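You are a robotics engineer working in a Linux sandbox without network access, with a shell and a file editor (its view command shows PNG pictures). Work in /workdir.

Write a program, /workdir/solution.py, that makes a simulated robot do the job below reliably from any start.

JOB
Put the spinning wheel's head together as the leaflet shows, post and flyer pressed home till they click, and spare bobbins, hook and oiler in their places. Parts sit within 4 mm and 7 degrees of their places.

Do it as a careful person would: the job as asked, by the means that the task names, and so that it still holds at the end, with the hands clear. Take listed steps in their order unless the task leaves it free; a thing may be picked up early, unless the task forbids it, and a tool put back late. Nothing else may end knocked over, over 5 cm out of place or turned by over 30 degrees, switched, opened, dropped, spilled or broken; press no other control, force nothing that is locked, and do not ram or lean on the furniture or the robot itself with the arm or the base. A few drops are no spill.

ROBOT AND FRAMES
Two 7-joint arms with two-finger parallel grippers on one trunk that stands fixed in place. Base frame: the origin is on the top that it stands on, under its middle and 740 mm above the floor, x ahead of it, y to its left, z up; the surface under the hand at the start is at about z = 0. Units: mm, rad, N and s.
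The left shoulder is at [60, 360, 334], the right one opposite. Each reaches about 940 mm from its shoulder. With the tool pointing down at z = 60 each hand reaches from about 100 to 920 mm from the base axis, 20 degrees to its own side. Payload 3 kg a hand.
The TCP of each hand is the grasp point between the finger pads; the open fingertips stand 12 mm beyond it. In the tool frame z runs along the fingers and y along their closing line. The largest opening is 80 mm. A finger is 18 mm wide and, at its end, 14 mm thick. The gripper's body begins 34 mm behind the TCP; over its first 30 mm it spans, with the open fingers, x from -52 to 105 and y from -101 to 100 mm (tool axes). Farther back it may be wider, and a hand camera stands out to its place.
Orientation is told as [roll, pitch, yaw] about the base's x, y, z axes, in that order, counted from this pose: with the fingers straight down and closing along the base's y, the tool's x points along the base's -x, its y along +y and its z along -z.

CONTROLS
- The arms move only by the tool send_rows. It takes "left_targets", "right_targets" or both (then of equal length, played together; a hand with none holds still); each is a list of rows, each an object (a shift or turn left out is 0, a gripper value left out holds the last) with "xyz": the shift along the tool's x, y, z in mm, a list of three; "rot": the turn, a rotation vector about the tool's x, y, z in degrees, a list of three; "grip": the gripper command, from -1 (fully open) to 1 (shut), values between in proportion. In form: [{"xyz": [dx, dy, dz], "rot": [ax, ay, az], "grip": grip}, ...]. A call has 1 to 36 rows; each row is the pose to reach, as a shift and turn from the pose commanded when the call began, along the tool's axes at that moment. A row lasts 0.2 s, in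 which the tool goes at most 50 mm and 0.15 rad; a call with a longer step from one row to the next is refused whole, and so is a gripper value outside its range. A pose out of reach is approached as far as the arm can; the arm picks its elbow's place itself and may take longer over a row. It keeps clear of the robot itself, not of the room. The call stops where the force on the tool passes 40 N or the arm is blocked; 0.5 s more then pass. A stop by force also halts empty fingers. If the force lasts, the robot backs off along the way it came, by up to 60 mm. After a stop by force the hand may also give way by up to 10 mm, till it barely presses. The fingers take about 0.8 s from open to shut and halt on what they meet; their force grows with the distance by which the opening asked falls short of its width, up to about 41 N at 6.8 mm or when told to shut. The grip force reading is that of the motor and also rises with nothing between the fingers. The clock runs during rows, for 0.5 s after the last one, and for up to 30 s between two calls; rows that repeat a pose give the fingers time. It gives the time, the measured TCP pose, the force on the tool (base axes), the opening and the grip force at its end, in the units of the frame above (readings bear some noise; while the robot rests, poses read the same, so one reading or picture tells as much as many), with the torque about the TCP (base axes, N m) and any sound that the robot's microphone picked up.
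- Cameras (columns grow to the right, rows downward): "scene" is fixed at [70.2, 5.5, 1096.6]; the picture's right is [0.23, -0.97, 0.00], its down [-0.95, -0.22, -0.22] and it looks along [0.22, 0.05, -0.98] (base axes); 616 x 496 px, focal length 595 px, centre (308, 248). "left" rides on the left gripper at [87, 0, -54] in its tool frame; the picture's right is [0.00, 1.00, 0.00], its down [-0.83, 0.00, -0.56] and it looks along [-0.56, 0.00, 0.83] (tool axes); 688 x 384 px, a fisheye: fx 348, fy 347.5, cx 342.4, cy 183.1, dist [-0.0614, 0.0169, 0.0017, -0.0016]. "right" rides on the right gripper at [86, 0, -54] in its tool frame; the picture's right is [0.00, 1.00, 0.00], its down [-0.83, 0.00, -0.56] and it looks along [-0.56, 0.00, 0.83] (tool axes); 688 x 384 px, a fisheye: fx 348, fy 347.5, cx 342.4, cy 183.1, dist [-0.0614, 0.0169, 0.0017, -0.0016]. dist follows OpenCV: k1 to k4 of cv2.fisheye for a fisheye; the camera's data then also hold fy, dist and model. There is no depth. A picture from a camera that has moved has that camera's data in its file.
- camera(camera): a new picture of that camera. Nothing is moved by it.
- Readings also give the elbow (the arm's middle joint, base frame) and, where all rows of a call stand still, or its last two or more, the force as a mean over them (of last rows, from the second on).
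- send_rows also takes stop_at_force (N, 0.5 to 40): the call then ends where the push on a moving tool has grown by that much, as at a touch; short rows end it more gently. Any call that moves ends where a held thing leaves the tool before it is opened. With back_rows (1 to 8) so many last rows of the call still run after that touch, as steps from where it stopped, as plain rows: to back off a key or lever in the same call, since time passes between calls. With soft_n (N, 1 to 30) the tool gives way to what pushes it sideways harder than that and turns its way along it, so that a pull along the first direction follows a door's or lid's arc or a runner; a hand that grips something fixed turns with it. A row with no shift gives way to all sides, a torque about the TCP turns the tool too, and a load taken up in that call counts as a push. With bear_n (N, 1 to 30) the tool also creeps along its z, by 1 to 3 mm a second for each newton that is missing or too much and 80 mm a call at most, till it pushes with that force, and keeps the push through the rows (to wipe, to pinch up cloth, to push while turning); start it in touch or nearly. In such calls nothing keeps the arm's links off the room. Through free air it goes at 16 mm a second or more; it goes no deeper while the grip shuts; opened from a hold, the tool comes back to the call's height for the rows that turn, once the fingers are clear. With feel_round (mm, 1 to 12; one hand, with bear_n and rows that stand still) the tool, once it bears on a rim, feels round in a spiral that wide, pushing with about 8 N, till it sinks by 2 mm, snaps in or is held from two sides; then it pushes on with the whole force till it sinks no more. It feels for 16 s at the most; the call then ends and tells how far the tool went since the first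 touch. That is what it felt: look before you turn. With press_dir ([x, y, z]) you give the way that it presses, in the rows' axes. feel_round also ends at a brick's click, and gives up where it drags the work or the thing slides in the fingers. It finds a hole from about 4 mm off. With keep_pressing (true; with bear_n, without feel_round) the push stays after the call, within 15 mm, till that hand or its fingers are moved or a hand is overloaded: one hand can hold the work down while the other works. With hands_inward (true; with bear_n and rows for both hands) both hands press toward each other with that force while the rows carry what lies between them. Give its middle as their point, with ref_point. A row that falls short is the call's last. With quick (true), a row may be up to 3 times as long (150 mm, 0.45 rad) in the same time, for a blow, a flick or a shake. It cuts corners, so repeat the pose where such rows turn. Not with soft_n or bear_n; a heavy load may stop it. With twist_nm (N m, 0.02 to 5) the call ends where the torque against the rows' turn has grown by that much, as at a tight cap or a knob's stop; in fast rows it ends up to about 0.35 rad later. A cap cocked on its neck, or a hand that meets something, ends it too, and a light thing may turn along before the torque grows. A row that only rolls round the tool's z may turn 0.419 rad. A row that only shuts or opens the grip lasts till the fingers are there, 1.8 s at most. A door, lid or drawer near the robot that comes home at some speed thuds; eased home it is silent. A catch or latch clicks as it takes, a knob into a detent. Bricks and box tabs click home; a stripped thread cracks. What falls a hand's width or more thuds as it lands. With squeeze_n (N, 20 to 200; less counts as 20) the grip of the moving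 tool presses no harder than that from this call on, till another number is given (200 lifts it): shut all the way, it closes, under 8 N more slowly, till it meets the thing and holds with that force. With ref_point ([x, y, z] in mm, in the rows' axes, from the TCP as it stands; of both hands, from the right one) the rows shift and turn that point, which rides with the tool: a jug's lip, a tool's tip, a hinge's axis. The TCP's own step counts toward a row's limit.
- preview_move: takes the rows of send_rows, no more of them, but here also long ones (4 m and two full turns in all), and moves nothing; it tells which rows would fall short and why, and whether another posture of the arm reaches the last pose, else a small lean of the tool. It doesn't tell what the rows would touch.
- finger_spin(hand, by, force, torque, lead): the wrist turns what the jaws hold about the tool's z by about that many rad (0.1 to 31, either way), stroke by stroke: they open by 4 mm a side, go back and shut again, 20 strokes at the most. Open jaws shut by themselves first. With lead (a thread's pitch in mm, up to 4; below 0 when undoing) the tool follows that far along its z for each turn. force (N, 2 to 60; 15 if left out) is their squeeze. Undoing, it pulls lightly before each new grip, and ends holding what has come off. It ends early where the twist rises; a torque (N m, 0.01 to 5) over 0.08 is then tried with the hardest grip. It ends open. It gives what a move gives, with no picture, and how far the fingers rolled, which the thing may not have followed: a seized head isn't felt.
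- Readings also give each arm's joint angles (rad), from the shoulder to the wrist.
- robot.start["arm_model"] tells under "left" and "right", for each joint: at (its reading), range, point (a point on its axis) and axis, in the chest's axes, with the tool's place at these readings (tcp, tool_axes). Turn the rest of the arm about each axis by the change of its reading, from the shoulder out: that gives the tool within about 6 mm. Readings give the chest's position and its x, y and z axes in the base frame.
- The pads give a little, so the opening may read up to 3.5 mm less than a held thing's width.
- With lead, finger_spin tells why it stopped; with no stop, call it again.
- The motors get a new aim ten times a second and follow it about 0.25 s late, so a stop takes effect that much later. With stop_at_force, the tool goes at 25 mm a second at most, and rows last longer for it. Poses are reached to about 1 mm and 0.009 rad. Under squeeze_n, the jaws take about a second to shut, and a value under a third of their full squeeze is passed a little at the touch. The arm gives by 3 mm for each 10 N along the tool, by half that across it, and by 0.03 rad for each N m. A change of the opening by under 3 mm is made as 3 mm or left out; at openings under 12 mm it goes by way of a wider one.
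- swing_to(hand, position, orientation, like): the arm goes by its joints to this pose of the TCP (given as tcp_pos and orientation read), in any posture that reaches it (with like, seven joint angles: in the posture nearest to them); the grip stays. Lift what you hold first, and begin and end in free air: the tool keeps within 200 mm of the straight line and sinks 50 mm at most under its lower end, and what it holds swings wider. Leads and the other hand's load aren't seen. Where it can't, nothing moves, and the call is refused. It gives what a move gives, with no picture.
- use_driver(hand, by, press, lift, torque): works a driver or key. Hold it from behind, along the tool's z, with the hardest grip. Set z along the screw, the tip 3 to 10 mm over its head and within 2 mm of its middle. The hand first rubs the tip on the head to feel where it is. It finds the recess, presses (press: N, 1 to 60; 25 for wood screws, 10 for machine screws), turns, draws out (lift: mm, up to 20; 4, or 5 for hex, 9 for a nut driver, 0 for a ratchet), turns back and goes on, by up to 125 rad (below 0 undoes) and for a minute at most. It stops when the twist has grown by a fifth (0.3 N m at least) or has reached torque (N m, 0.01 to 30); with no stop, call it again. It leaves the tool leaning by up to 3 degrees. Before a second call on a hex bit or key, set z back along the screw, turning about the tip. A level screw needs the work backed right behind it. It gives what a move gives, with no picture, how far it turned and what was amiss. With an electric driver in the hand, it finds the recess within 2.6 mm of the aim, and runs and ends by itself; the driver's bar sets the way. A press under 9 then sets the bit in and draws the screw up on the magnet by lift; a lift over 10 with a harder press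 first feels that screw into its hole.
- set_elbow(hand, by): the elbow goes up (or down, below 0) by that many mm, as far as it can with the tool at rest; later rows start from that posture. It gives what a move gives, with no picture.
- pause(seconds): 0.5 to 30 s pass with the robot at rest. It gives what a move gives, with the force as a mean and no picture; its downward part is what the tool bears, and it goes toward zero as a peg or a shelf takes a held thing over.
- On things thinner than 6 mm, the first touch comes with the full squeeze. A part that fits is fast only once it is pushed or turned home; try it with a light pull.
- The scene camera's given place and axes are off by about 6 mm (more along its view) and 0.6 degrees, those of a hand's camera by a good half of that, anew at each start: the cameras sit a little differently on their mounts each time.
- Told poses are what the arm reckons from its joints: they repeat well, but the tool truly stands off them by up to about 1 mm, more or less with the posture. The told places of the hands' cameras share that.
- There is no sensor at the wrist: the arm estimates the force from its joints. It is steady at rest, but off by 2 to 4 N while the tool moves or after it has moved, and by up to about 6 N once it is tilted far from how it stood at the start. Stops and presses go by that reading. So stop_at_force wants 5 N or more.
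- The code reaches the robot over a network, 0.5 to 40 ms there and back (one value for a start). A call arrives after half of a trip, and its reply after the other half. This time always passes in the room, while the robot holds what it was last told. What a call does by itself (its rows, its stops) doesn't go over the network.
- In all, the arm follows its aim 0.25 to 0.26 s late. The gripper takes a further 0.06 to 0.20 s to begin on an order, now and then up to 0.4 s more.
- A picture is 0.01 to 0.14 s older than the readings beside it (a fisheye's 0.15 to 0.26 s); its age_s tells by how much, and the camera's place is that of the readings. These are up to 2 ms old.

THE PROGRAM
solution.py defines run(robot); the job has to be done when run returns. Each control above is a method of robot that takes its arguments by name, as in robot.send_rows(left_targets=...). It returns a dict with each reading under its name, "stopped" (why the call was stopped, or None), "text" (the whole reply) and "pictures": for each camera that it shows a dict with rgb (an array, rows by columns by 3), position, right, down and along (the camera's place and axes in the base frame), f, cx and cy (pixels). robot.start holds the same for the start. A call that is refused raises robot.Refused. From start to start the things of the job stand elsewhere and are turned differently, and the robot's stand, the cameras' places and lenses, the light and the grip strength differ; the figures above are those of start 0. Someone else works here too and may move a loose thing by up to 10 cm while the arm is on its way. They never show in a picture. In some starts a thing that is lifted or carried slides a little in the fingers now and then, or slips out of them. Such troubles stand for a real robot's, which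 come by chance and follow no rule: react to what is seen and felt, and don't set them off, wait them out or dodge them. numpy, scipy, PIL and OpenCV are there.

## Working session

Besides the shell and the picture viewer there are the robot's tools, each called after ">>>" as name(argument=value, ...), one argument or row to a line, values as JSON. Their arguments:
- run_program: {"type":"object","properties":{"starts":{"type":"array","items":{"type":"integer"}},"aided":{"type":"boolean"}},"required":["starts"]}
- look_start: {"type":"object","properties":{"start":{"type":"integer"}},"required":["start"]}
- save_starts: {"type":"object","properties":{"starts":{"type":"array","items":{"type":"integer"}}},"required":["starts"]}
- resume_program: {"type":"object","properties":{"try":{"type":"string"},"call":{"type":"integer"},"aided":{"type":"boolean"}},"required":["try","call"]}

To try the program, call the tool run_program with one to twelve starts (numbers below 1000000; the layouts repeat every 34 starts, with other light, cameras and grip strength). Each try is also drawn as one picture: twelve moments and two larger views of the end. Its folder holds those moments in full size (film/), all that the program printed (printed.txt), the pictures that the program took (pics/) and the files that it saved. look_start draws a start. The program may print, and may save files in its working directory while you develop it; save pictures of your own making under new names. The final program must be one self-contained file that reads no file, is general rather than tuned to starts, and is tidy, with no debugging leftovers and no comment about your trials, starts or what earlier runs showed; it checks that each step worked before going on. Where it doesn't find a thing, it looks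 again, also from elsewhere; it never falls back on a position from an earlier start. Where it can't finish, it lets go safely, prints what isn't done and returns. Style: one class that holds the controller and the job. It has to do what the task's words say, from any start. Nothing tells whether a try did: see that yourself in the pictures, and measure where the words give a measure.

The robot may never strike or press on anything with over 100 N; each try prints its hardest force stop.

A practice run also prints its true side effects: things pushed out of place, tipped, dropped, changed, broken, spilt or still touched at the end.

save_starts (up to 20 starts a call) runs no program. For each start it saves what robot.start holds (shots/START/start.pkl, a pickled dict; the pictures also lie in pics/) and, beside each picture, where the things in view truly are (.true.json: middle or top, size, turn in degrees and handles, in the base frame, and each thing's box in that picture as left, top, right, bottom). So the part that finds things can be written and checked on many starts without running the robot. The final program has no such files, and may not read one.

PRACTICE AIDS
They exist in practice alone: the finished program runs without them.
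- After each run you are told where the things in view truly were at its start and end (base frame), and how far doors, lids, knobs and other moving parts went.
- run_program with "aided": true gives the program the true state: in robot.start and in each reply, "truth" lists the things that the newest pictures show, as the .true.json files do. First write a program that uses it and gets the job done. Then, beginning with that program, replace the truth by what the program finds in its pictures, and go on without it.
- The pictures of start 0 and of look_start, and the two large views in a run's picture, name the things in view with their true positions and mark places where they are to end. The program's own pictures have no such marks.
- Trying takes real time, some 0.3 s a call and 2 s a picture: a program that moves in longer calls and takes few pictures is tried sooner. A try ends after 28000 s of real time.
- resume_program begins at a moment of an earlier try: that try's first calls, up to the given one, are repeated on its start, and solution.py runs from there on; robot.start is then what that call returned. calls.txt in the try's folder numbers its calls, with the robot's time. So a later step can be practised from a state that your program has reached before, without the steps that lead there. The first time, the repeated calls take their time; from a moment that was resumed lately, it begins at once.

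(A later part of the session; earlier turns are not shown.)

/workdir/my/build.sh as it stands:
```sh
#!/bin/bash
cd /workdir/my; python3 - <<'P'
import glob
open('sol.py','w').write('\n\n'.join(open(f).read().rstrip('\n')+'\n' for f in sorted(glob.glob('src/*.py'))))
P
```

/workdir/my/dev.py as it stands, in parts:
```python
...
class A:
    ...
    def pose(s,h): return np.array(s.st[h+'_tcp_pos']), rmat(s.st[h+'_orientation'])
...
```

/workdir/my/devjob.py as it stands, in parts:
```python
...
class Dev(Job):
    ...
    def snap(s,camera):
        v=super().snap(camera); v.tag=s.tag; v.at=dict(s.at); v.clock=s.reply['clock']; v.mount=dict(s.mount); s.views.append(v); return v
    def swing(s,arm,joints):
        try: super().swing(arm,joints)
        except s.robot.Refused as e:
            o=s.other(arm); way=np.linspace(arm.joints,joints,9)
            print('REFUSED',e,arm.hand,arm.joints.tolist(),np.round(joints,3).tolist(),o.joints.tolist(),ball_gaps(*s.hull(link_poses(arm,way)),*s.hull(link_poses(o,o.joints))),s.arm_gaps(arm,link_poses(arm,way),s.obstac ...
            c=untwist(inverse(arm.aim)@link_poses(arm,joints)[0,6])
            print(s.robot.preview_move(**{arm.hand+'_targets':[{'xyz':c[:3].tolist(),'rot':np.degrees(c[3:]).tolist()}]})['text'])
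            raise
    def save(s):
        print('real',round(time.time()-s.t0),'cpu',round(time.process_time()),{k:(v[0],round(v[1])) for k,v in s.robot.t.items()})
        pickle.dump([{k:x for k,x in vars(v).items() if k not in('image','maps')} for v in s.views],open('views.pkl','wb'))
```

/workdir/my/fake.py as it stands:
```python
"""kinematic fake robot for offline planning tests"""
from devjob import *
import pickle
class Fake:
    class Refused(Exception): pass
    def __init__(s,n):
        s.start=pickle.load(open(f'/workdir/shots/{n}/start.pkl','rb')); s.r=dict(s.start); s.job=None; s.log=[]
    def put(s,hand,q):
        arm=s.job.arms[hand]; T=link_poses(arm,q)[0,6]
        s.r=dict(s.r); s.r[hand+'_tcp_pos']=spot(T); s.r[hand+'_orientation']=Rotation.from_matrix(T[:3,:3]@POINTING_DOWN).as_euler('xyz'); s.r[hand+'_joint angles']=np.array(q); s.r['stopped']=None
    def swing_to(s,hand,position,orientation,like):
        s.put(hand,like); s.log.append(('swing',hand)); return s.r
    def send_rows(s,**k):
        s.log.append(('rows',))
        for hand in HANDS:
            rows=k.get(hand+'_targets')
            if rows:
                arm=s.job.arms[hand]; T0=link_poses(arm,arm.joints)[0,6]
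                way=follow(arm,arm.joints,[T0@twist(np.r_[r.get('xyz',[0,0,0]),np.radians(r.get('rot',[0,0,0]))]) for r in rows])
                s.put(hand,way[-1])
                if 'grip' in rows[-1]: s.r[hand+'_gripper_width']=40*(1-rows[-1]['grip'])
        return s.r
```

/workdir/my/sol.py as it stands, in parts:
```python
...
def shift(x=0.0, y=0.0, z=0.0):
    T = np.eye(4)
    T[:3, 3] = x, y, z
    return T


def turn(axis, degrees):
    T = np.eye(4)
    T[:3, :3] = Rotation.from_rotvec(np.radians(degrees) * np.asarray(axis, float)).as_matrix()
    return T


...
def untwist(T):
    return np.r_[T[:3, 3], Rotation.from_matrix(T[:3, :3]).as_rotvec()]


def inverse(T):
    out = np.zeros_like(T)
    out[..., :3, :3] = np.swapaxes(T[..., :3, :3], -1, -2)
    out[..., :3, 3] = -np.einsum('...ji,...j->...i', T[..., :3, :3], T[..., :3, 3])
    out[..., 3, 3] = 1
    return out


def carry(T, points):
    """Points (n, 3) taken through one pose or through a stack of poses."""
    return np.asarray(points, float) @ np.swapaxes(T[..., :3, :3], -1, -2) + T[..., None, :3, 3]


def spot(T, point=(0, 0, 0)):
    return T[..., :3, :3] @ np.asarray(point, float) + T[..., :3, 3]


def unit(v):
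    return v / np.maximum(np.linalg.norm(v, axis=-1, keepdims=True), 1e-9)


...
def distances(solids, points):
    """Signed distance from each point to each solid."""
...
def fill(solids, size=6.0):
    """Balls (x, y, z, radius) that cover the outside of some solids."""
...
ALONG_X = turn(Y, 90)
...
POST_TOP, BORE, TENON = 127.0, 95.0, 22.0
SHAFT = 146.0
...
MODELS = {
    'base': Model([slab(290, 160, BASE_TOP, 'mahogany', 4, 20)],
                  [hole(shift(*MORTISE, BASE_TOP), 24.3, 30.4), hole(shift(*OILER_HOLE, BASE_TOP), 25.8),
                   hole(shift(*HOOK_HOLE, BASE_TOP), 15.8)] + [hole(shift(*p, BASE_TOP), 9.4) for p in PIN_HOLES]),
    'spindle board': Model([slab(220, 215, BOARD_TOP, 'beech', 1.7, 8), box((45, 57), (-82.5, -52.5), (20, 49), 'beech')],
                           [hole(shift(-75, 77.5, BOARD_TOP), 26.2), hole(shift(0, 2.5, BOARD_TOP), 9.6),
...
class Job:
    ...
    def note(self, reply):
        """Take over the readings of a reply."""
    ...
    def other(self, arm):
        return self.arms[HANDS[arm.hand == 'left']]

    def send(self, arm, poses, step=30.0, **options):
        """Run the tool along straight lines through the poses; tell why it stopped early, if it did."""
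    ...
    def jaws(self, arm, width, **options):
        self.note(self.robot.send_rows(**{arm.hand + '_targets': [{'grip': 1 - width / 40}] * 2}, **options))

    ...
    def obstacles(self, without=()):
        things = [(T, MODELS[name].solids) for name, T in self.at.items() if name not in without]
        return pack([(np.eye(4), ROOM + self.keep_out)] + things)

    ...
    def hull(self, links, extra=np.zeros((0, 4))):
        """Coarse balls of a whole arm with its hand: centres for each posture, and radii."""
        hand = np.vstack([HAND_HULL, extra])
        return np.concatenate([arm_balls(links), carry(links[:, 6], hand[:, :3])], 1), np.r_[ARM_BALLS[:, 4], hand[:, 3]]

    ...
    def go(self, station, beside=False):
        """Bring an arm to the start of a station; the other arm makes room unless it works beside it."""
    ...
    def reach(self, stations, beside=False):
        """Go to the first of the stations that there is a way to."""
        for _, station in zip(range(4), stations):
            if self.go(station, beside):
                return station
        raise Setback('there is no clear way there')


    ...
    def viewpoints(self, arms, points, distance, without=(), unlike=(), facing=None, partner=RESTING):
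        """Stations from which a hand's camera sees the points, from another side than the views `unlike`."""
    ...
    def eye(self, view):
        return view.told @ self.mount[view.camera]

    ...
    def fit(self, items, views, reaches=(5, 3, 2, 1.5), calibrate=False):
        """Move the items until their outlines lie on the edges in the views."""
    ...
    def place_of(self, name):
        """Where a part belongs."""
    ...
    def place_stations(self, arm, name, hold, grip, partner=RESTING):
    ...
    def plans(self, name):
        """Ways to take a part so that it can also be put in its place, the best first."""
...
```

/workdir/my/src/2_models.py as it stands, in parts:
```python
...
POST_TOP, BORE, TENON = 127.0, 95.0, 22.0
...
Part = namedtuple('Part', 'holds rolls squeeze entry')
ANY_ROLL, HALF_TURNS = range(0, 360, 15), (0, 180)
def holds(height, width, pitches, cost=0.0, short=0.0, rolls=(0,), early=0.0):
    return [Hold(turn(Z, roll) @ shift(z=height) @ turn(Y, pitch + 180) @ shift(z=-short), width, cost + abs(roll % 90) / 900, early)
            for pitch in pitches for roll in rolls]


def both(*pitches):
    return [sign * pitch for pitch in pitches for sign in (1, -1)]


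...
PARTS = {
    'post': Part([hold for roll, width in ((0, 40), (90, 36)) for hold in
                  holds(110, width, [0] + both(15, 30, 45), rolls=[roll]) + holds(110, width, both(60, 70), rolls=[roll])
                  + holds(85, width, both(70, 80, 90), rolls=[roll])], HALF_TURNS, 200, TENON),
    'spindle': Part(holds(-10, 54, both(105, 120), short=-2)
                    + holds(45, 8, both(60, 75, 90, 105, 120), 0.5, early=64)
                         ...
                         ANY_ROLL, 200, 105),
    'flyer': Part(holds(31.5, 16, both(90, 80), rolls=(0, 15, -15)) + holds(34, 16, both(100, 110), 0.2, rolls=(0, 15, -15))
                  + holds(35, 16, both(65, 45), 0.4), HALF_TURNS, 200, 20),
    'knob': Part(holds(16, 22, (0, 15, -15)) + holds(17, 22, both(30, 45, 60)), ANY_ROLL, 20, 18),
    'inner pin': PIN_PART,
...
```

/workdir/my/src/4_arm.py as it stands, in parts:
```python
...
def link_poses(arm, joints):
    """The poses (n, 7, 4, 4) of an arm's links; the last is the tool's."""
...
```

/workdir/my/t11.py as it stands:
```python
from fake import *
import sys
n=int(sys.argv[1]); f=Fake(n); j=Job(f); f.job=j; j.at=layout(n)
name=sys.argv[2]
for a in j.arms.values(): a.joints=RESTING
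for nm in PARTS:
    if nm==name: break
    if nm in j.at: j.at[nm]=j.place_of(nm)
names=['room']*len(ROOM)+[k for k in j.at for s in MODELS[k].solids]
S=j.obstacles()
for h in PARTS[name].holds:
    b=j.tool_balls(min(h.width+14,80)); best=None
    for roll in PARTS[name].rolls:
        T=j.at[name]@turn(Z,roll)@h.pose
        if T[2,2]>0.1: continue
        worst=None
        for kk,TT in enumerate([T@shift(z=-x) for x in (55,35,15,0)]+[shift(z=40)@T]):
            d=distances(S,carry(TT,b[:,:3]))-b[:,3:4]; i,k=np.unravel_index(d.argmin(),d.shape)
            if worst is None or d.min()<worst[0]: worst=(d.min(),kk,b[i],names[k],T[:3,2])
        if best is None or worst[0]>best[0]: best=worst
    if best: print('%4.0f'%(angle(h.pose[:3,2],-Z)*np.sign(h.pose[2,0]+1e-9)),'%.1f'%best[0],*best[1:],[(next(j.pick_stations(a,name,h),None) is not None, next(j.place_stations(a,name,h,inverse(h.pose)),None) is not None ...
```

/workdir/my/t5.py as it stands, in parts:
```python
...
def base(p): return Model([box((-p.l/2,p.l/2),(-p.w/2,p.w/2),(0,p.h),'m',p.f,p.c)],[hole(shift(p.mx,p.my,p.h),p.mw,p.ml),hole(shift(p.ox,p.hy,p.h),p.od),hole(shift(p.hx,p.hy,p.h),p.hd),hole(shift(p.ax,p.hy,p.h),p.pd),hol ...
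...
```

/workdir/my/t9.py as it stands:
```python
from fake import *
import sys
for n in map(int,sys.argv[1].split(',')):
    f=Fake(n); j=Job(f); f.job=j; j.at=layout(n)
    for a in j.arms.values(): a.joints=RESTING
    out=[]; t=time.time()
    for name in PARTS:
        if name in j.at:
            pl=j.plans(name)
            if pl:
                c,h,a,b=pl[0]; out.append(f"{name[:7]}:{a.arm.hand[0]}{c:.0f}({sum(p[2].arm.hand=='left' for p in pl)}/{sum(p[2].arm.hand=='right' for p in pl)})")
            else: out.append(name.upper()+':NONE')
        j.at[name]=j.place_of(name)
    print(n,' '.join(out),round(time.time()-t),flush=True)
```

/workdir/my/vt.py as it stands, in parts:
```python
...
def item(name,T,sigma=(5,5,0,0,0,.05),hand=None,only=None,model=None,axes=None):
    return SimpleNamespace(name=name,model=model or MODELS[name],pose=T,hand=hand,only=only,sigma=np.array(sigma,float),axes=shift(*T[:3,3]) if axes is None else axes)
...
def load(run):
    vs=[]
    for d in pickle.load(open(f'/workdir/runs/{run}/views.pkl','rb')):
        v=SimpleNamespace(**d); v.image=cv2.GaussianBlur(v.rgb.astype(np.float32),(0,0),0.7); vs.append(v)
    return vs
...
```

View /workdir/my/v.png

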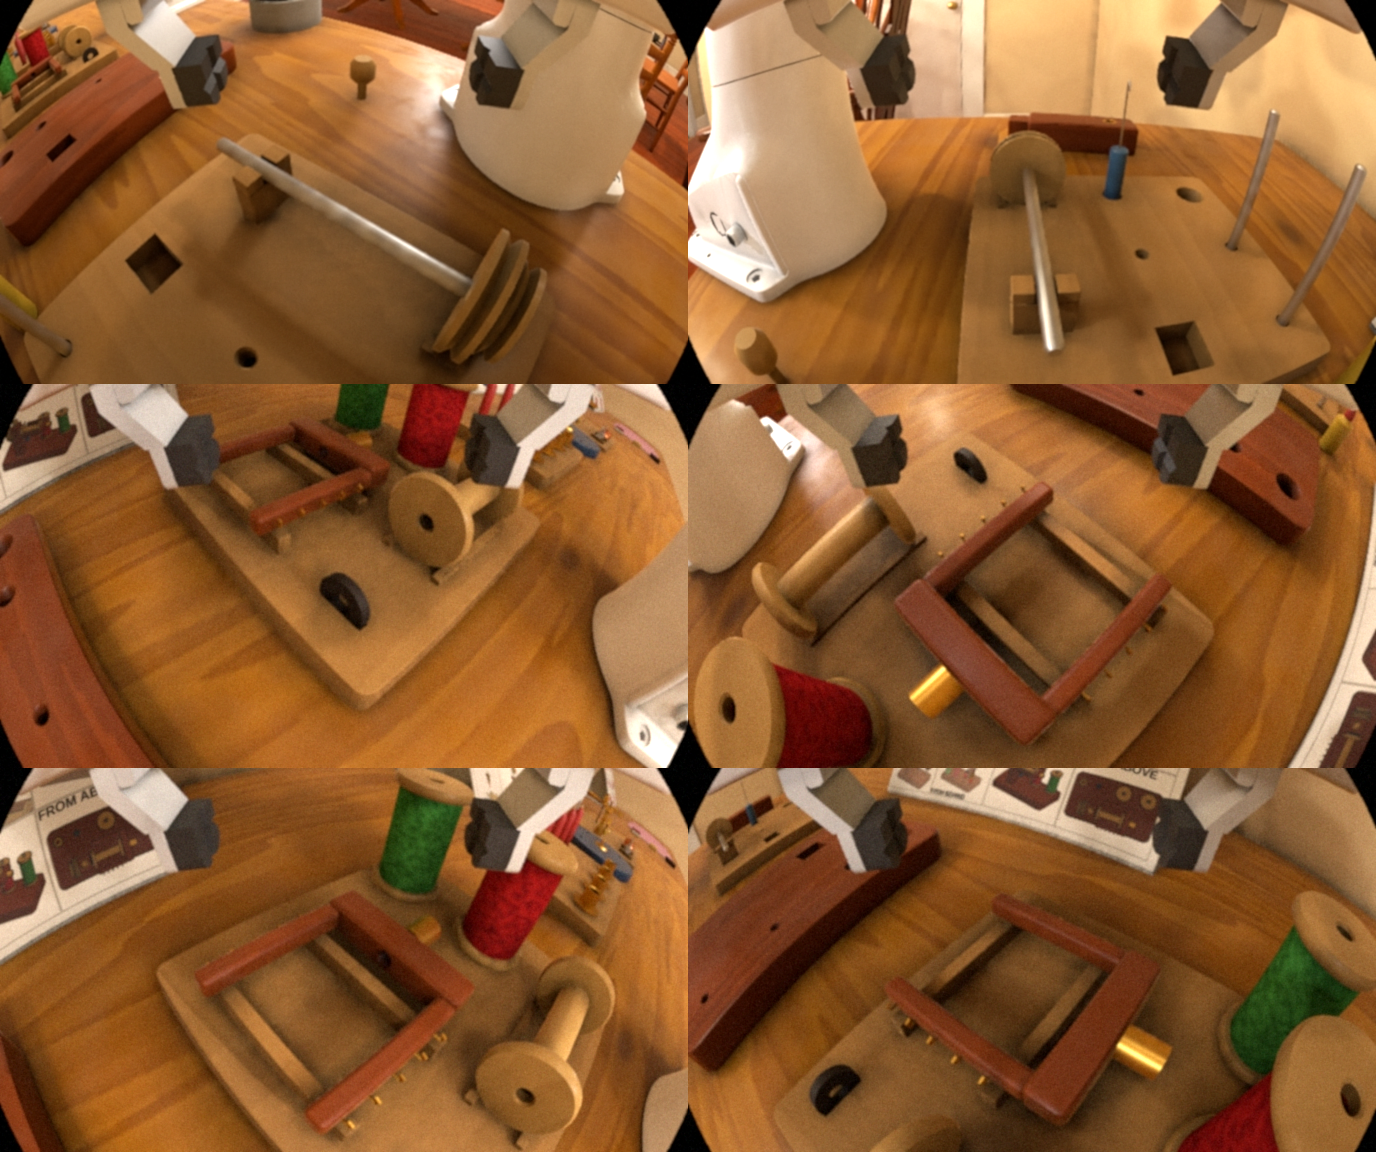

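```bash
cd /workdir/my; python3 - <<'E'
p='src/2_models.py'; s=open(p).read()
a=s.index("    'flyer': Part("); b=s.index("    'knob': Part(")
s=s[:a]+"""    'flyer': Part(holds(31.5, 16, both(90, 75), short=3, rolls=(0, 15, -15))
                  + holds(33, 16, both(100, 108), 0.1, short=4, rolls=(0, 10, -10))
                  + holds(35, 16, both(60, 45), 0.4), HALF_TURNS, 200, 20),
"""+s[b:]
open(p,'w').write(s)
E
./build.sh; python3 t11.py 0 flyer | grep -v ' -[0-9.]* [0-9] \[' ; python3 t9.py 0,1
cat > exp1.py <<'E'
from devjob import *
def say(j,arm,what):
    r=j.reply; h=arm.hand
    print('%-14s t=%.1f stop=%s aim-tool'%(what,r['clock'],r['stopped']),spot(arm.aim)-spot(arm.tool),'F',arm.force,'tq',np.array(r[h+'_ft_torque']),'w',arm.width,'gf',r[h+'_grip_force'],{k:v for k,v in r.items() if 'sound' in k or 'heard' in k},flush=True)
def press(j,arm,way,force,rows=5,**k):
    d=arm.aim[:3,:3].T@way
    j.note(j.robot.send_rows(**{arm.hand+'_targets':[{'xyz':[0,0,0]}]*rows},bear_n=force,press_dir=d.tolist(),**k)); print('   TEXT',j.reply['text'][:400].replace('\n',' | '))
    arm.aim=arm.tool
def take(j,name,plan):
    c,hold,pick,place=plan; arm=pick.arm; j.tag=name
    print('== take',name,arm.hand,round(c,1),'hold',hold.pose[:3,3],hold.pose[:3,2],hold.pose[:3,0],hold.width)
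    j.jaws(arm,min(hold.width+14,80))
    assert j.go(pick)
    j.snap(arm.hand)
    j.send(arm,[pick.path[2]]); say(j,arm,'near'); arm.aim=arm.tool
    j.send(arm,[pick.path[3]],stop_at_force=10); say(j,arm,'at')
    j.jaws(arm,0,squeeze_n=PARTS[name].squeeze); say(j,arm,'shut')
    arm.load=name; arm.grip=inverse(arm.tool)@j.at.pop(name)
    j.snap(arm.hand)
    j.send(arm,[pick.path[4]]); say(j,arm,'lifted')
    j.snap(arm.hand)
    arm.grip=inverse(hold.pose)
    return arm,hold
def where(j,arm,goal): return untwist(inverse(goal)@arm.tool@arm.grip)*(1,1,1,57.3,57.3,57.3)
def truth(j,*names):
    for c in ('scene',):
        r=j.robot.camera(camera=c)
        for t in r.get('truth',[]):
            if any(n in t['name'] for n in names): print('   TRUTH',{k:t[k] for k in t if k not in('box',)})
E
cat > ../solution.py <<'E'
import sys; sys.path.insert(0,'/workdir/my')
from exp1 import *
def run(robot):
    j=Dev(robot); c=pickle.load(open('/workdir/my/cal10.pkl','rb')); j.at=c['at']; j.mount=c['mount']
    try:
        name='post'
        arm,hold=take(j,name,j.plans(name)[0])
        st=j.reach(j.place_stations(arm,name,hold,arm.grip)); say(j,arm,'over')
        goal=st.path[4]@arm.grip
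        def to(z): return goal@shift(z=z)@inverse(arm.grip)
        j.snap(arm.hand)
        j.send(arm,[to(TENON+8)]); say(j,arm,'8'); print(where(j,arm,goal)); arm.aim=arm.tool
        j.send(arm,[to(TENON+4)]); say(j,arm,'4'); print(where(j,arm,goal)); j.snap(arm.hand)
        j.send(arm,[to(-3)],step=2,stop_at_force=10); say(j,arm,'in'); print(where(j,arm,goal)); print(j.reply['text']); print(list(j.reply))
        j.snap(arm.hand)
        press(j,arm,-Z,15,feel_round=3); say(j,arm,'felt'); print(where(j,arm,goal))
        press(j,arm,-Z,30,rows=15); say(j,arm,'pressed'); print(where(j,arm,goal))
        j.snap(arm.hand)
        j.jaws(arm,hold.width+10); say(j,arm,'open'); j.at[name]=goal; arm.load=None
        j.send(arm,[arm.aim@shift(z=-50)]); j.snap(arm.hand)
        truth(j,'post','base')
    finally: j.save()
E
```

```text
  90 0.9 3 [ 75.5 -10.  -62.5   4.5] green bobbin [-0.26 -0.01 -0.97] [(True, True), (True, True)]
 100 2.2 2 [ -6.2 -18.2   9.    3. ] flyer [ 0.01 -0.17 -0.98] [(True, True), (True, True)]
 100 1.0 3 [ -5.  -29.  -11.    4.5] flyer [-0.16 -0.18 -0.97] [(True, True), (True, True)]
 108 1.0 2 [ -6.2 -18.2   9.    3. ] flyer [ 0.02 -0.31 -0.95] [(True, True), (True, True)]
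0 post:l2(7/0) spindle:r2(8/10) washer:l2(3/3) empty b:l1(5/5) flyer:l3(4/4) knob:r1(5/5) inner p:l1(10/6) outer p:l1(10/9) red bob:l1(8/8) green b:l1(8/8) oiler:l1(8/6) hook:l3(7/6) 14
1 post:r3(2/2) spindle:r3(10/10) washer:l3(3/3) empty b:r4(1/5) flyer:r4(0/4) knob:r2(4/6) inner p:l1(6/7) outer p:r1(10/10) red bob:r2(3/6) green b:r1(0/8) OILER:NONE hook:l5(5/5) 12
```

>>> run_program(
  starts=[0],
  aided=true,
)

```text
start 0: the program ran to its end; ended at 44 s after 24 calls; force stops 0; side effects: none; picture: runs/011_start0/film.png
truly, at the start (base frame, mm): spinning head base middle [284.0, 15.0, 15.0], turned -171.0 degrees; whorl spindle middle [248.0, 305.0, 47.0], turned -10.0 degrees; leather washer middle [244.0, -182.0, 25.0], turned -177.0 degrees; empty bobbin middle [250.0, -279.0, 46.0], turned -177.0 degrees; tension knob middle [107.0, 211.0, 20.0], turned 160.0 degrees; blue threading hook middle [315.0, 383.0, 61.0], turned -88.0 degrees; yellow oiler middle [429.0, 174.0, 40.0], turned -45.0 degrees; steel bobbin pin middle [396.0, 236.0, 65.0], turned -88.0 degrees; red wool bobbin middle [320.0, -333.0, 63.0], turned -87.0 degrees; steel bobbin pin middle [393.0, 311.0, 65.0], turned -88.0 degrees; green wool bobbin middle [395.0, -330.0, 63.0], turned -87.0 degrees; bearing post middle [304.0, 533.0, 18.0], turned 176.0 degrees; wooden flyer middle [340.0, -225.0, 38.0], turned 90.0 degrees; spinning head leaflet middle [618.0, 8.0, 133.0], turned -89.0 degrees; bobbin board middle [315.0, -263.0, 18.0], turned -87.0 degrees; spindle parts board middle [316.0, 308.0, 25.0], turned -88.0 degrees
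truly, at the end (base frame, mm): spinning head base middle [285.0, 13.0, 15.0], turned -171.0 degrees; whorl spindle middle [248.0, 305.0, 47.0], turned -10.0 degrees; leather washer middle [244.0, -182.0, 25.0], turned -177.0 degrees; empty bobbin middle [250.0, -279.0, 46.0], turned -177.0 degrees; tension knob middle [107.0, 211.0, 20.0], turned 160.0 degrees; blue threading hook middle [315.0, 383.0, 61.0], turned -88.0 degrees; yellow oiler middle [429.0, 174.0, 40.0], turned -45.0 degrees; steel bobbin pin middle [396.0, 236.0, 65.0], turned -88.0 degrees; red wool bobbin middle [320.0, -333.0, 63.0], turned -87.0 degrees; steel bobbin pin middle [393.0, 311.0, 65.0], turned -88.0 degrees; green wool bobbin middle [395.0, -330.0, 63.0], turned -87.0 degrees; bearing post middle [338.0, 62.0, 82.0], turned 9.0 degrees; wooden flyer middle [340.0, -225.0, 38.0], turned 90.0 degrees; spinning head leaflet middle [618.0, 8.0, 133.0], turned -89.0 degrees; spindle parts board middle [316.0, 308.0, 25.0], turned -88.0 degrees; bobbin board middle [315.0, -263.0, 18.0], turned -87.0 degrees
: [96.1, -342.0, 658.1]
left joints allow a turn about the tool's z of: [1.047, -4.712]
chest position: [0.0, -0.0, 334.0]
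chest axes: [[1.0, 0.0, 0.0], [0.0, 1.0, 0.0], [0.0, 0.0, 1.0]]
stopped in row 16 (left hand): the force on the tool changed by as much as was asked; the commanded pose now lies on the row's line, as far along as the tool got
['stopped', 'text', 'clock', 'left_tcp_pos', 'left_orientation', 'left_wrist_force', 'left_ft_torque', 'left_gripper_width', 'left_grip_force', 'left_joint angles', 'left_elbow', 'right_tcp_pos', 'right_orientation', 'right_wrist_force', 'right_ft_torque', 'right_gripper_width', 'right_grip_force', 'right_joint angles', 'right_elbow', "left joints allow a turn about the tool's z of", 'chest position', 'chest axes', 'stopped in row 16 (left hand)', 'truth', 'pictures']
   TEXT clock: 37.4 | left_tcp_pos: [338.3, 61.8, 142.3] | left_orientation: [-0.017, -0.791, -2.971] | left_wrist_force: [0.0, 3.8, 5.8] | left_mean force: [0.55, -0.48, 7.06] | left_ft_torque: [0.19, 0.13, 0.01] | left_gripper_width: 39.9 | left_grip_force: 41.2 | left_joint angles: [0.295, 0.264, 0.311, 2.307, 0.464, 1.234, -2.662] | left_elbow: [203.9, 290.1, 619.0] | right_tcp_pos: [522.1, -177.1, 317.0] | right_orientati
felt           t=37.4 stop=None aim-tool [0. 0. 0.] F [ 0.55 -0.48  7.06] tq [0.19 0.13 0.01] w 39.9 gf 41.2 {}
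[-1.47  1.11  2.31 -0.69 -0.32 -0.23]
   TEXT clock: 40.9 | left_tcp_pos: [338.6, 61.7, 140.1] | left_orientation: [0.002, -0.792, -2.986] | left_wrist_force: [-5.4, 8.5, 23.7] | left_mean force: [-5.05, 8.11, 26.78] | left_ft_torque: [-0.32, -0.02, -0.18] | left_gripper_width: 39.9 | left_grip_force: 41.8 | left_joint angles: [0.291, 0.271, 0.312, 2.307, 0.469, 1.227, -2.677] | left_elbow: [206.1, 290.0, 618.2] | right_tcp_pos: [522.0, -177.1, 317.1] | right_orie
pressed        t=40.9 stop=None aim-tool [0. 0. 0.] F [-5.05  8.11 26.78] tq [-0.32 -0.02 -0.18] w 39.9 gf 41.8 {'heard': 'snap'}
[-1.64  2.72  0.1   0.08 -0.38 -0.31]
open           t=42.9 stop=None aim-tool [ 0.1 -0.1  0. ] F [-0.07  0.04  1.23] tq [-0.16 -0.11  0.04] w 50.0 gf 0.1 {}
   TRUTH {'name': 'spinning head base', 'centre': [285.0, 13.0, 15.0], 'size': [290.0, 160.0, 30.0], 'yaw': -171.0, 'tilt': 0, 'foot_top_z': [0.0, 30.0]}
   TRUTH {'name': 'bearing post', 'centre': [338.0, 62.0, 82.0], 'size': [36.0, 40.0, 152.0], 'yaw': 9.0, 'tilt': 0, 'foot_top_z': [7.0, 158.0]}
real 134 cpu 2 {'send_rows': (12, 97), 'swing_to': (3, 20), 'camera': (9, 15)}
```

```bash
cd /workdir/runs/011_start0; cut -c1-330 printed.txt | head -48; cat calls.txt | cut -c1-200; ls pics film
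```

```text
== take post left 1.6 hold [  0.   0. 110.] [ 0.71  0.   -0.71] [-0.71  0.   -0.71] 40
near           t=4.9 stop=None aim-tool [-1.26  0.91 -0.39] F [ 1.  -0.5  1.3] tq [-0.14 -0.19 -0.05] w 53.9 gf 0.1 {}
at             t=6.3 stop=None aim-tool [ 0.06 -0.55 -0.2 ] F [ 3.8 -0.1  1. ] tq [-0.18  0.1   0.02] w 53.9 gf 0.1 {}
shut           t=7.6 stop=None aim-tool [-0.04 -0.55 -0.3 ] F [3.6  0.26 1.08] tq [-0.22  0.17  0.06] w 39.9 gf 41.4 {}
lifted         t=8.7 stop=None aim-tool [ 0.36 -0.35  0.3 ] F [ 1.  -0.8 -2.6] tq [-0.18  0.09 -0.03] w 39.9 gf 41.9 {}
over           t=14.9 stop=None aim-tool [0. 0. 0.] F [ 2.  -0.2 -0.6] tq [-0.18  0.05 -0.04] w 39.9 gf 41.1 {}
8              t=15.9 stop=None aim-tool [0.15 0.15 0.6 ] F [ 0.5 -0.5  1.1] tq [-0.17 -0.27 -0.1 ] w 39.9 gf 41.1 {}
[-0.09 -0.42 29.4  -0.28  0.14 -0.28]
4              t=16.8 stop=None aim-tool [-0.55 -0.15 -0.3 ] F [ 0.6 -1.1 -0.3] tq [-0.07 -0.1  -0.06] w 39.9 gf 41.0 {}
[ 0.05  0.1  26.3   0.08 -0.32  0.09]
in             t=20.4 stop=stopped in row 16 (left hand): the force on the tool changed by as much as was asked; the commanded pose now lies on the row's line, as far along as the tool got aim-tool [0. 0. 0.] F [ 1.6 -0.7  2.7] tq [-0.28  0.1  -0.12] w 39.9 gf 40.9 {}
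[-0.39  0.64  2.6   0.08 -0.21 -0.03]
clock: 20.4
left_tcp_pos: [336.7, 63.5, 142.6]
left_orientation: [0.002, -0.789, -2.981]
left_wrist_force: [1.6, -0.7, 2.7]
left_ft_torque: [-0.28, 0.1, -0.12]
left_gripper_width: 39.9
left_grip_force: 40.9
left_joint angles: [0.309, 0.253, 0.293, 2.321, 0.48, 1.227, -2.681]
left_elbow: [200.8, 290.1, 619.8]
right_tcp_pos: [522.1, -177.1, 316.9]
right_orientation: [0.0, 0.0, 0.0]
right_wrist_force: [-0.2, 0.4, -0.3]
right_ft_torque: [-0.04, -0.03, 0.02]
right_gripper_width: 80.1
right_grip_force: 0.1
right_joint angles: [0.279, -0.133, 0.094, 2.264, 0.014, 1.012, 0.365]
right_elbow: [96.1, -342.0, 658.1]
left joints allow a turn about the tool's z of: [1.047, -4.712]
chest position: [0.0, -0.0, 334.0]
chest axes: [[1.0, 0.0, 0.0], [0.0, 1.0, 0.0], [0.0, 0.0, 1.0]]
stopped in row 16 (left hand): the force on the tool changed by as much as was asked; the commanded pose now lies on the row's line, as far along as the tool got
['stopped', 'text', 'clock', 'left_tcp_pos', 'left_orientation', 'left_wrist_force', 'left_ft_torque', 'left_gripper_width', 'left_grip_force', 'left_joint angles', 'left_elbow', 'right_tcp_pos', 'right_orientation', 'right_wrist_force', 'right_ft_torque', 'right_gripper_width', 'right_grip_force', 'right_joint angles', 'right_e
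   TEXT clock: 37.4 | left_tcp_pos: [338.3, 61.8, 142.3] | left_orientation: [-0.017, -0.791, -2.971] | left_wrist_force: [0.0, 3.8, 5.8] | left_mean force: [0.55, -0.48, 7.06] | left_ft_torque: [0.19, 0.13, 0.01] | left_gripper_width: 39.9 | left_grip_force: 41.2 | left_joint angles: [0.295, 0.264, 0.311, 2.307, 0.464, 1.234, -
felt           t=37.4 stop=None aim-tool [0. 0. 0.] F [ 0.55 -0.48  7.06] tq [0.19 0.13 0.01] w 39.9 gf 41.2 {}
[-1.47  1.11  2.31 -0.69 -0.32 -0.23]
   TEXT clock: 40.9 | left_tcp_pos: [338.6, 61.7, 140.1] | left_orientation: [0.002, -0.792, -2.986] | left_wrist_force: [-5.4, 8.5, 23.7] | left_mean force: [-5.05, 8.11, 26.78] | left_ft_torque: [-0.32, -0.02, -0.18] | left_gripper_width: 39.9 | left_grip_force: 41.8 | left_joint angles: [0.291, 0.271, 0.312, 2.307, 0.469, 1.2
pressed        t=40.9 stop=None aim-tool [0. 0. 0.] F [-5.05  8.11 26.78] tq [-0.32 -0.02 -0.18] w 39.9 gf 41.8 {'heard': 'snap'}
[-1.64  2.72  0.1   0.08 -0.38 -0.31]
open           t=42.9 stop=None aim-tool [ 0.1 -0.1  0. ] F [-0.07  0.04  1.23] tq [-0.16 -0.11  0.04] w 50.0 gf 0.1 {}
   TRUTH {'name': 'spinning head base', 'centre': [285.0, 13.0, 15.0], 'size': [290.0, 160.0, 30.0], 'yaw': -171.0, 'tilt': 0, 'foot_top_z': [0.0, 30.0]}
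   TRUTH {'name': 'bearing post', 'centre': [338.0, 62.0, 82.0], 'size': [36.0, 40.0, 152.0], 'yaw': 9.0, 'tilt': 0, 'foot_top_z': [7.0, 158.0]}
real 134 cpu 2 {'send_rows': (12, 97), 'swing_to': (3, 20), 'camera': (9, 15)}
1 2.3 s send_rows
2 3.8 s swing_to
3 3.8 s camera
4 4.9 s send_rows
5 6.3 s send_rows
6 7.6 s send_rows
7 7.6 s camera
8 8.7 s send_rows
9 8.7 s camera
10 13.5 s swing_to
11 14.9 s swing_to
12 14.9 s camera
13 15.9 s send_rows
14 16.8 s send_rows
15 16.8 s camera
16 20.4 s send_rows
17 20.4 s camera
18 37.4 s send_rows
19 40.9 s send_rows
20 40.9 s camera
21 42.9 s send_rows
22 44.0 s send_rows
23 44.0 s camera
24 44.0 s camera
film:
00_0s.png
01_6s.png
02_6s.png
03_13s.png
04_20s.png
05_20s.png
06_37s.png
07_37s.png
08_43s.png
09_44s.png
10_44s.png
11_44s.png

pics:
000_left.json
000_left.png
000_right.json
000_right.png
000_scene.json
000_scene.png
003_left.json
003_left.png
008_left.json
008_left.png
010_left.json
010_left.png
014_left.json
014_left.png
017_left.json
017_left.png
020_left.json
020_left.png
024_left.json
024_left.png
028_left.json
028_left.png
029_scene.json
029_scene.png
```

View /workdir/runs/011_start0/film.png

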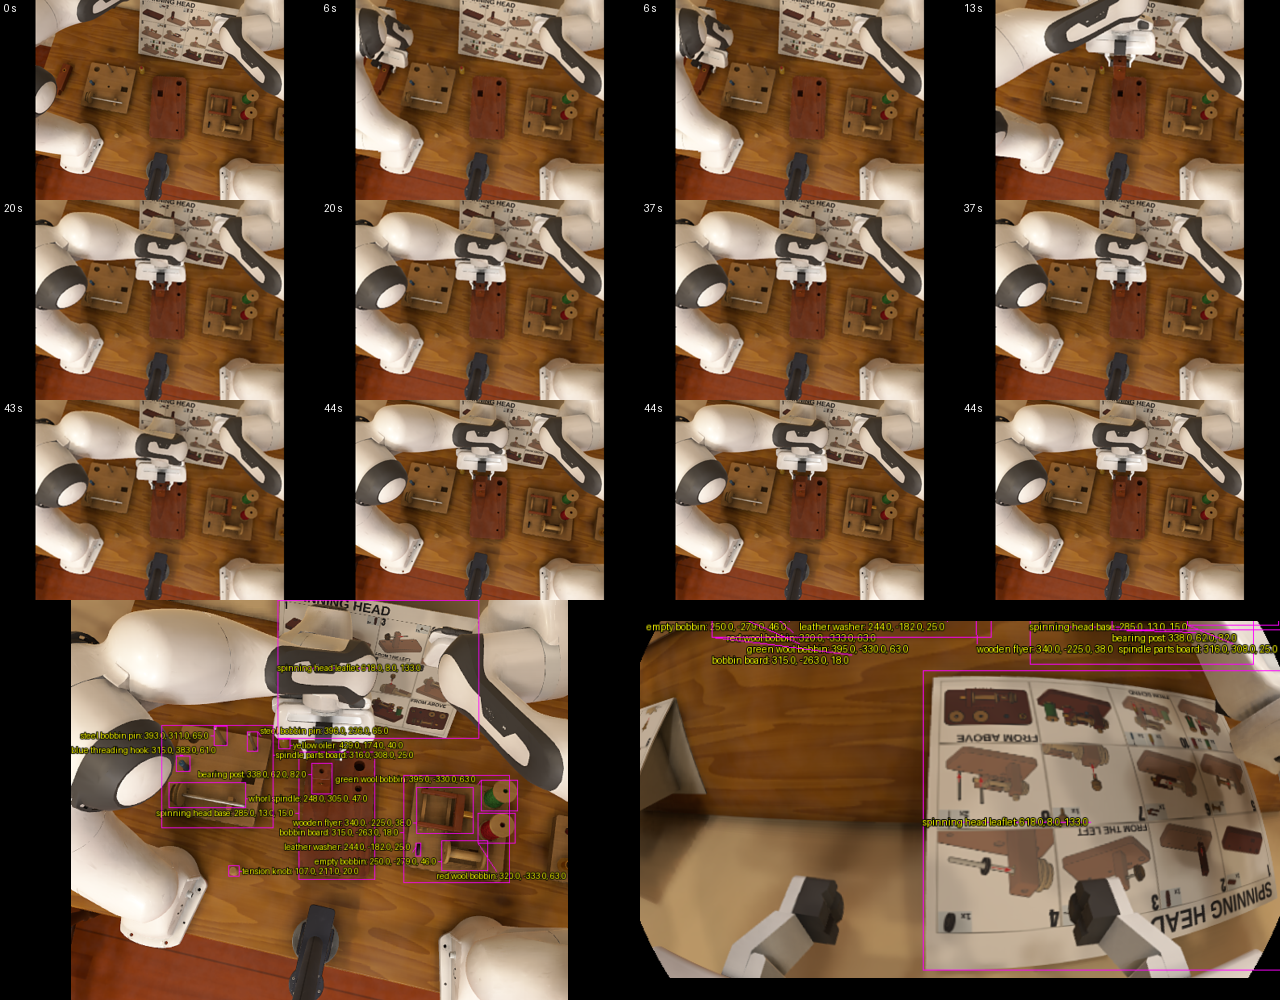

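```bash
cd /workdir/my
cat >> exp1.py <<'E'
from vt import item
def begin(robot,run=None):
    if 'arm_model' not in robot.start: robot.start['arm_model']=pickle.load(open('/workdir/shots/0/start.pkl','rb'))['arm_model']
    j=Dev(robot); c=pickle.load(open('/workdir/my/cal10.pkl','rb')); j.at=c['at']; j.mount=c['mount']
    if run:
        c=pickle.load(open(f'/workdir/runs/{run}/state.pkl','rb')); j.at=c['at']
        for h,(l,g) in c['loads'].items(): j.arms[h].load,j.arms[h].grip=l,g
    return j
def end(j):
    j.save(); pickle.dump({'at':j.at,'loads':{h:(a.load,a.grip) for h,a in j.arms.items()}},open('state.pkl','wb'))
def pts(j,n): return carry(j.at[n],fill(MODELS[n].solids,30)[:,:3])
def refit(j,views,sigmas,reaches=(5,3,2,1.5)):
    its=[]
    for n,s in sigmas.items():
        a=[a for a in j.arms.values() if a.load==n]
        its.append(item(n,a[0].grip,s,hand=a[0].hand,axes=np.eye(4)) if a else item(n,j.at[n],s,axes=j.at[n]))
    old=[i.pose for i in its]; j.fit(its,views,reaches)
    for i,o in zip(its,old):
        print('   fit',i.name,untwist(inverse(o)@i.pose)*(1,1,1,57.3,57.3,57.3),'sup %.2f n %d'%(i.support,i.count),i.spread*(1,1,1,57.3,57.3,57.3))
        if i.hand: j.arms[i.hand].grip=i.pose
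        else: j.at[i.name]=i.pose
def look(j,hands,points,d,k=1,without=(),facing=None,beside=False):
    vs=[]
    for i in range(k):
        kw={'partner':j.other(j.arms[hands[0]]).joints} if beside else {}
        st=j.reach(j.viewpoints([j.arms[h] for h in hands],points,d,without,vs,facing,**kw),beside); vs.append(j.snap(st.arm.hand))
    return vs
E
cat > ../solution.py <<'E'
import sys; sys.path.insert(0,'/workdir/my')
from exp1 import *
def run(robot):
    j=begin(robot)
    try:
        j.at['base']=shift(1.6,-2)@j.at['base']; j.at['post']=j.place_of('post')
        vs=look(j,['left'],pts(j,'post'),200,2,['post'],facing=-j.at['base'][:3,0])
        refit(j,vs,{'base':(2,2,0,0,0,.02),'post':(2,2,1,.005,.005,.02)})
        print('post vs place',untwist(inverse(j.place_of('post'))@j.at['post'])*(1,1,1,57.3,57.3,57.3))
        name='spindle'
        pl=[p for p in j.plans(name) if p[2].arm.hand=='left' and p[1].early==94]
        arm,hold=take(j,name,pl[0])
        st=j.reach(j.place_stations(arm,name,hold,arm.grip)); say(j,arm,'over')
        goal=j.at['post']@shift(-18,0,BORE)@ALONG_X
        if goal[:3,2]@j.at['base'][:3,0]<0: print('flipped')
        def to(z): return min([goal@shift(z=-z)@turn(Z,r)@inverse(arm.grip) for r in np.arange(0,360,.5)],key=lambda T:-np.trace(T[:3,:3].T@st.path[0][:3,:3]))
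        def show(): print('      tip',spot(inverse(goal)@arm.tool@arm.grip,(0,0,SHAFT)),(inverse(goal)@arm.tool@arm.grip)[:2,2]*57.3)
        v=j.snap(arm.hand)
        j.send(arm,[to(SHAFT+8)]); say(j,arm,'8'); show(); arm.aim=arm.tool
        v=j.snap(arm.hand)
        v2=look(j,['right'],carry(goal,[(0,0,-40),(0,0,10)]),130,1,['post'],facing=unit(-goal[:3,2]*.5+goal[:3,1]*np.sign(-goal[1,1])+.5*Z),beside=True)
        refit(j,[v]+v2,{'spindle':(1,.3,1,.005,.02,.005)})
        j.send(arm,[to(SHAFT+4)]); say(j,arm,'4'); show(); j.snap('right')
        j.send(arm,[to(SHAFT-10)],step=2,stop_at_force=8); say(j,arm,'in10'); show(); j.snap('right')
        j.send(arm,[to(hold.early)],step=4,stop_at_force=8); say(j,arm,'in'); show(); j.snap('right')
        j.jaws(arm,hold.width+10); say(j,arm,'open'); j.at[name]=arm.tool@arm.grip; arm.load=None
        j.send(arm,[arm.aim@shift(z=-50)]); j.snap(arm.hand); j.snap('right')
        truth(j,'post','base','whorl')
    finally: end(j)
E
```

```text
(no output)
```

>>> resume_program(
  try="011_start0",
  call=24,
  aided=true,
)

```text
start 0: the program crashed; ended at 62 s after 12 calls; force stops 0; side effects: none; picture: runs/012_start0/film.png
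truly, at the start (base frame, mm): spinning head base middle [284.0, 15.0, 15.0], turned -171.0 degrees; whorl spindle middle [248.0, 305.0, 47.0], turned -10.0 degrees; leather washer middle [244.0, -182.0, 25.0], turned -177.0 degrees; empty bobbin middle [250.0, -279.0, 46.0], turned -177.0 degrees; tension knob middle [107.0, 211.0, 20.0], turned 160.0 degrees; blue threading hook middle [315.0, 383.0, 61.0], turned -88.0 degrees; yellow oiler middle [429.0, 174.0, 40.0], turned -45.0 degrees; steel bobbin pin middle [396.0, 236.0, 65.0], turned -88.0 degrees; red wool bobbin middle [320.0, -333.0, 63.0], turned -87.0 degrees; steel bobbin pin middle [393.0, 311.0, 65.0], turned -88.0 degrees; green wool bobbin middle [395.0, -330.0, 63.0], turned -87.0 degrees; bearing post middle [304.0, 533.0, 18.0], turned 176.0 degrees; wooden flyer middle [340.0, -225.0, 38.0], turned 90.0 degrees; spinning head leaflet middle [618.0, 8.0, 133.0], turned -89.0 degrees; bobbin board middle [315.0, -263.0, 18.0], turned -87.0 degrees; spindle parts board middle [316.0, 308.0, 25.0], turned -88.0 degrees
truly, at the end (base frame, mm): spinning head base middle [285.0, 13.0, 15.0], turned -171.0 degrees; whorl spindle middle [248.0, 305.0, 47.0], turned -10.0 degrees; leather washer middle [244.0, -182.0, 25.0], turned -177.0 degrees; empty bobbin middle [250.0, -279.0, 46.0], turned -177.0 degrees; tension knob middle [107.0, 211.0, 20.0], turned 160.0 degrees; blue threading hook middle [315.0, 383.0, 61.0], turned -88.0 degrees; yellow oiler middle [429.0, 174.0, 40.0], turned -45.0 degrees; steel bobbin pin middle [396.0, 236.0, 65.0], turned -88.0 degrees; red wool bobbin middle [320.0, -333.0, 63.0], turned -87.0 degrees; steel bobbin pin middle [393.0, 311.0, 65.0],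 turned -88.0 degrees; green wool bobbin middle [395.0, -330.0, 63.0], turned -87.0 degrees; bearing post middle [338.0, 62.0, 82.0], turned 9.0 degrees; wooden flyer middle [340.0, -225.0, 38.0], turned 90.0 degrees; spindle parts board middle [316.0, 308.0, 25.0], turned -88.0 degrees; blue chime base middle [314.0, -850.0, 19.0], turned -90.0 degrees; brass candle cup middle [279.0, -690.0, 28.0], turned -90.0 degrees
   fit base [ 0.376  0.373 -0.    -0.     0.    -0.436] sup 0.72 n 996 [0.347 0.351 0.    0.    0.    0.102]
   fit post [ 0.164  0.604  0.928 -0.142 -0.129 -0.489] sup 0.66 n 1096 [0.407 0.348 0.232 0.119 0.168 0.405]
post vs place [ 0.093 -0.226  0.928 -0.141 -0.129 -0.053]
== take spindle left 4.5 hold [ 0.  0. 75.] [-0.966  0.     0.259] [0.259 0.    0.966] 8
REFUSED it found no way there; nothing moved left [-1.018, -0.456, 0.735, 2.922, -2.375, -0.496, -2.485] [-1.049, 0.063, 0.742, 2.927, -2.409, -0.316, -2.553] [-0.026, -0.478, -1.185, 2.054, -0.48, 1.386, -0.817] [466.282 484.44  500.658 500.881 501.105 501.329 501.553 497.402 491.627] [32.042 31.808 31.633 31.517 31.46  31.098 29.615 26.394 23.709]
left hand would fall short: row 1 (row 1: the arm would meet the robot's body; short by 27.0 mm and 0.105 rad; no clear posture reaches the last pose from here; it does with the tool turned by [-0.017, 0.244, -0.07] rad about the base axes)
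real 30 cpu 4 {'swing_to': (8, 18), 'camera': (2, 6), 'send_rows': (1, 3), 'preview_move': (1, 0)}
Traceback (most recent call last):
  File "solution.py", line 12, in run
    arm,hold=take(j,name,pl[0])
             ~~~~^^^^^^^^^^^^^^
  File "/workdir/my/exp1.py", line 13, in take
    assert j.go(pick)
           ~~~~^^^^^^
AssertionError
```

```bash
cd /workdir/my; cat > t15.py <<'E'
from fake import *
f=Fake(0); j=Job(f); f.job=j; j.at={}
arm=j.arms['left']
for q in ([-1.018, -0.456, 0.735, 2.922, -2.375, -0.496, -2.485],[-1.049, 0.063, 0.742, 2.927, -2.409, -0.316, -2.553]):
    L=link_poses(arm,q); c,r=j.hull(L); c=c[0]; link=np.r_[ARM_LINK,np.full(len(r)-len(ARM_LINK),7)]
    print(L[0,:,:3,3].round(),L[0,6,:3,:3])
    d=distances(j.obstacles(),c)-r[:,None]
    for i in np.flatnonzero(link>3): 
        k=d[i,1:].argmin()+1; g=np.linalg.norm(c[i]-c[link<3],axis=1)-r[i]-r[link<3]
        print(link[i],c[i].round(),r[i],'room',k,round(d[i,k]),'upper',g.argmin(),round(g.min()))
print(arm.low,arm.high)
E
python3 t15.py | tail -42; grep -h REFUSED ../runs/*/printed.txt | cut -c1-400 | head -20
```

```text
7 [207. 354. 220.] 42.0 room 6 46 upper 1 36
7 [325. 362. 179.] 24.0 room 8 171 upper 1 178
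7 [286. 360. 172.] 24.0 room 8 131 upper 3 142
7 [247. 357. 164.] 24.0 room 8 92 upper 3 103
7 [281. 265. 227.] 24.0 room 6 157 upper 0 123
7 [273. 394. 225.] 26.0 room 6 130 upper 0 118
[[ 60. 360. 334.]
 [ 60. 360. 334.]
 [ 70. 377. 649.]
 [148. 402. 646.]
 [292. 431. 281.]
 [292. 431. 281.]
 [248. 305. 100.]] [[ 0.04 -1.    0.01]
 [-0.97 -0.04 -0.26]
 [ 0.26  0.   -0.97]]
4 [253. 429. 503.] 58.0 room 6 191 upper 12 67
4 [299. 407. 465.] 48.0 room 6 199 upper 0 130
4 [337. 390. 426.] 34.0 room 6 218 upper 0 153
4 [348. 388. 387.] 36.0 room 6 209 upper 0 149
4 [355. 388. 347.] 40.0 room 6 201 upper 0 146
4 [356. 394. 292.] 54.0 room 6 184 upper 0 138
4 [330. 409. 288.] 54.0 room 6 161 upper 0 119
5 [292. 431. 281.] 52.0 room 6 131 upper 0 99
5 [268. 397. 300.] 52.0 room 6 100 upper 0 58
5 [246. 368. 334.] 48.0 room 6 82 upper 0 27
5 [246. 356. 290.] 48.0 room 6 78 upper 0 32
6 [246. 347. 255.] 47.0 room 6 80 upper 0 47
6 [247. 340. 230.] 47.0 room 6 81 upper 0 60
6 [208. 298. 234.] 24.0 room 6 77 upper 0 55
6 [288. 301. 234.] 24.0 room 6 152 upper 0 116
6 [205. 376. 213.] 24.0 room 6 62 upper 1 56
6 [285. 379. 213.] 24.0 room 6 142 upper 0 130
7 [315. 326. 168.] 42.0 room 8 143 upper 3 155
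7 [270. 324. 168.] 42.0 room 8 100 upper 3 111
7 [224. 323. 168.] 42.0 room 8 58 upper 3 67
7 [179. 321. 168.] 42.0 room 8 20 upper 3 24
7 [288. 309. 108.] 24.0 room 8 133 upper 3 156
7 [248. 307. 108.] 24.0 room 8 95 upper 3 119
7 [208. 306. 108.] 24.0 room 8 58 upper 3 83
7 [251. 231. 187.] 24.0 room 8 140 upper 0 137
7 [246. 356. 151.] 26.0 room 8 86 upper 3 101
[-2.86 -1.73 -2.86  0.1  -2.86 -0.58 -3.65] [2.86 1.73 2.86 3.04 2.86 3.12 2.08]
REFUSED it found no way there; nothing moved right [0.862, 0.737, 0.41, 1.651, -0.031, 0.775, 1.169] [0.992, 0.773, 0.361, 1.51, -0.21, 0.997, -2.425] [-0.915, -0.75, 0.009, 2.251, 0.007, 1.546, -0.806] [ 33.12  27.18  21.24  15.32   9.42   3.54  -2.32  -8.14 -13.92] [40. 40. 40. 40. 40. 40. 40. 40. 40.]
REFUSED it found no way there; nothing moved right [0.845, 0.639, 0.431, 1.648, -0.003, 0.874, 1.173] [0.851, 0.901, 0.565, 1.273, -0.281, 1.202, -3.214] [-0.915, -0.75, 0.009, 2.251, 0.007, 1.546, -0.806] [33.65 39.45 34.37 29.96 26.26 23.27 21.03 19.55 18.84] [40. 40. 40. 40. 40. 40. 40. 40. 40.]
REFUSED it found no way there; nothing moved right [0.845, 0.639, 0.431, 1.648, -0.003, 0.874, 1.173] [1.001, 0.794, 0.35, 1.367, -0.194, 1.115, -2.459] [-0.915, -0.75, 0.009, 2.251, 0.007, 1.546, -0.806] [33.65 39.29 33.36 27.4  21.38 15.31  9.19  3.01 -3.23] [40. 40. 40. 40. 40. 40. 40. 40. 40.]
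REFUSED it found no way there; nothing moved right [0.845, 0.639, 0.431, 1.648, -0.003, 0.874, 1.173] [1.194, 0.933, 0.295, 1.096, -0.441, 1.378, -2.402] [-0.915, -0.75, 0.009, 2.251, 0.007, 1.546, -0.806] [ 33.65  30.13  14.85  -0.67 -16.42 -32.37 -48.44 -64.42 -79.69] [40.   40.   40.   40.   40.   40.   38.32 24.65 12.3 ]
REFUSED it found no way there; nothing moved left [1.056, 0.698, 0.225, 1.613, -0.478, 0.71, -1.553] [1.158, 0.794, 0.185, 1.412, -0.564, 0.954, 0.26] [-0.024, -0.478, -1.185, 2.058, -0.48, 1.386, -0.815] [91.76 88.35 84.61 80.94 77.34 73.79 64.31 57.73 56.21] [40. 40. 40. 40. 40. 40. 40. 40. 40.]
REFUSED it found no way there; nothing moved left [-1.018, -0.456, 0.735, 2.922, -2.375, -0.496, -2.485] [-1.049, 0.063, 0.742, 2.927, -2.409, -0.316, -2.553] [-0.026, -0.478, -1.185, 2.054, -0.48, 1.386, -0.817] [466.282 484.44  500.658 500.881 501.105 501.329 501.553 497.402 491.627] [32.042 31.808 31.633 31.517 31.46  31.098 29.615 26.394 23.709]
```

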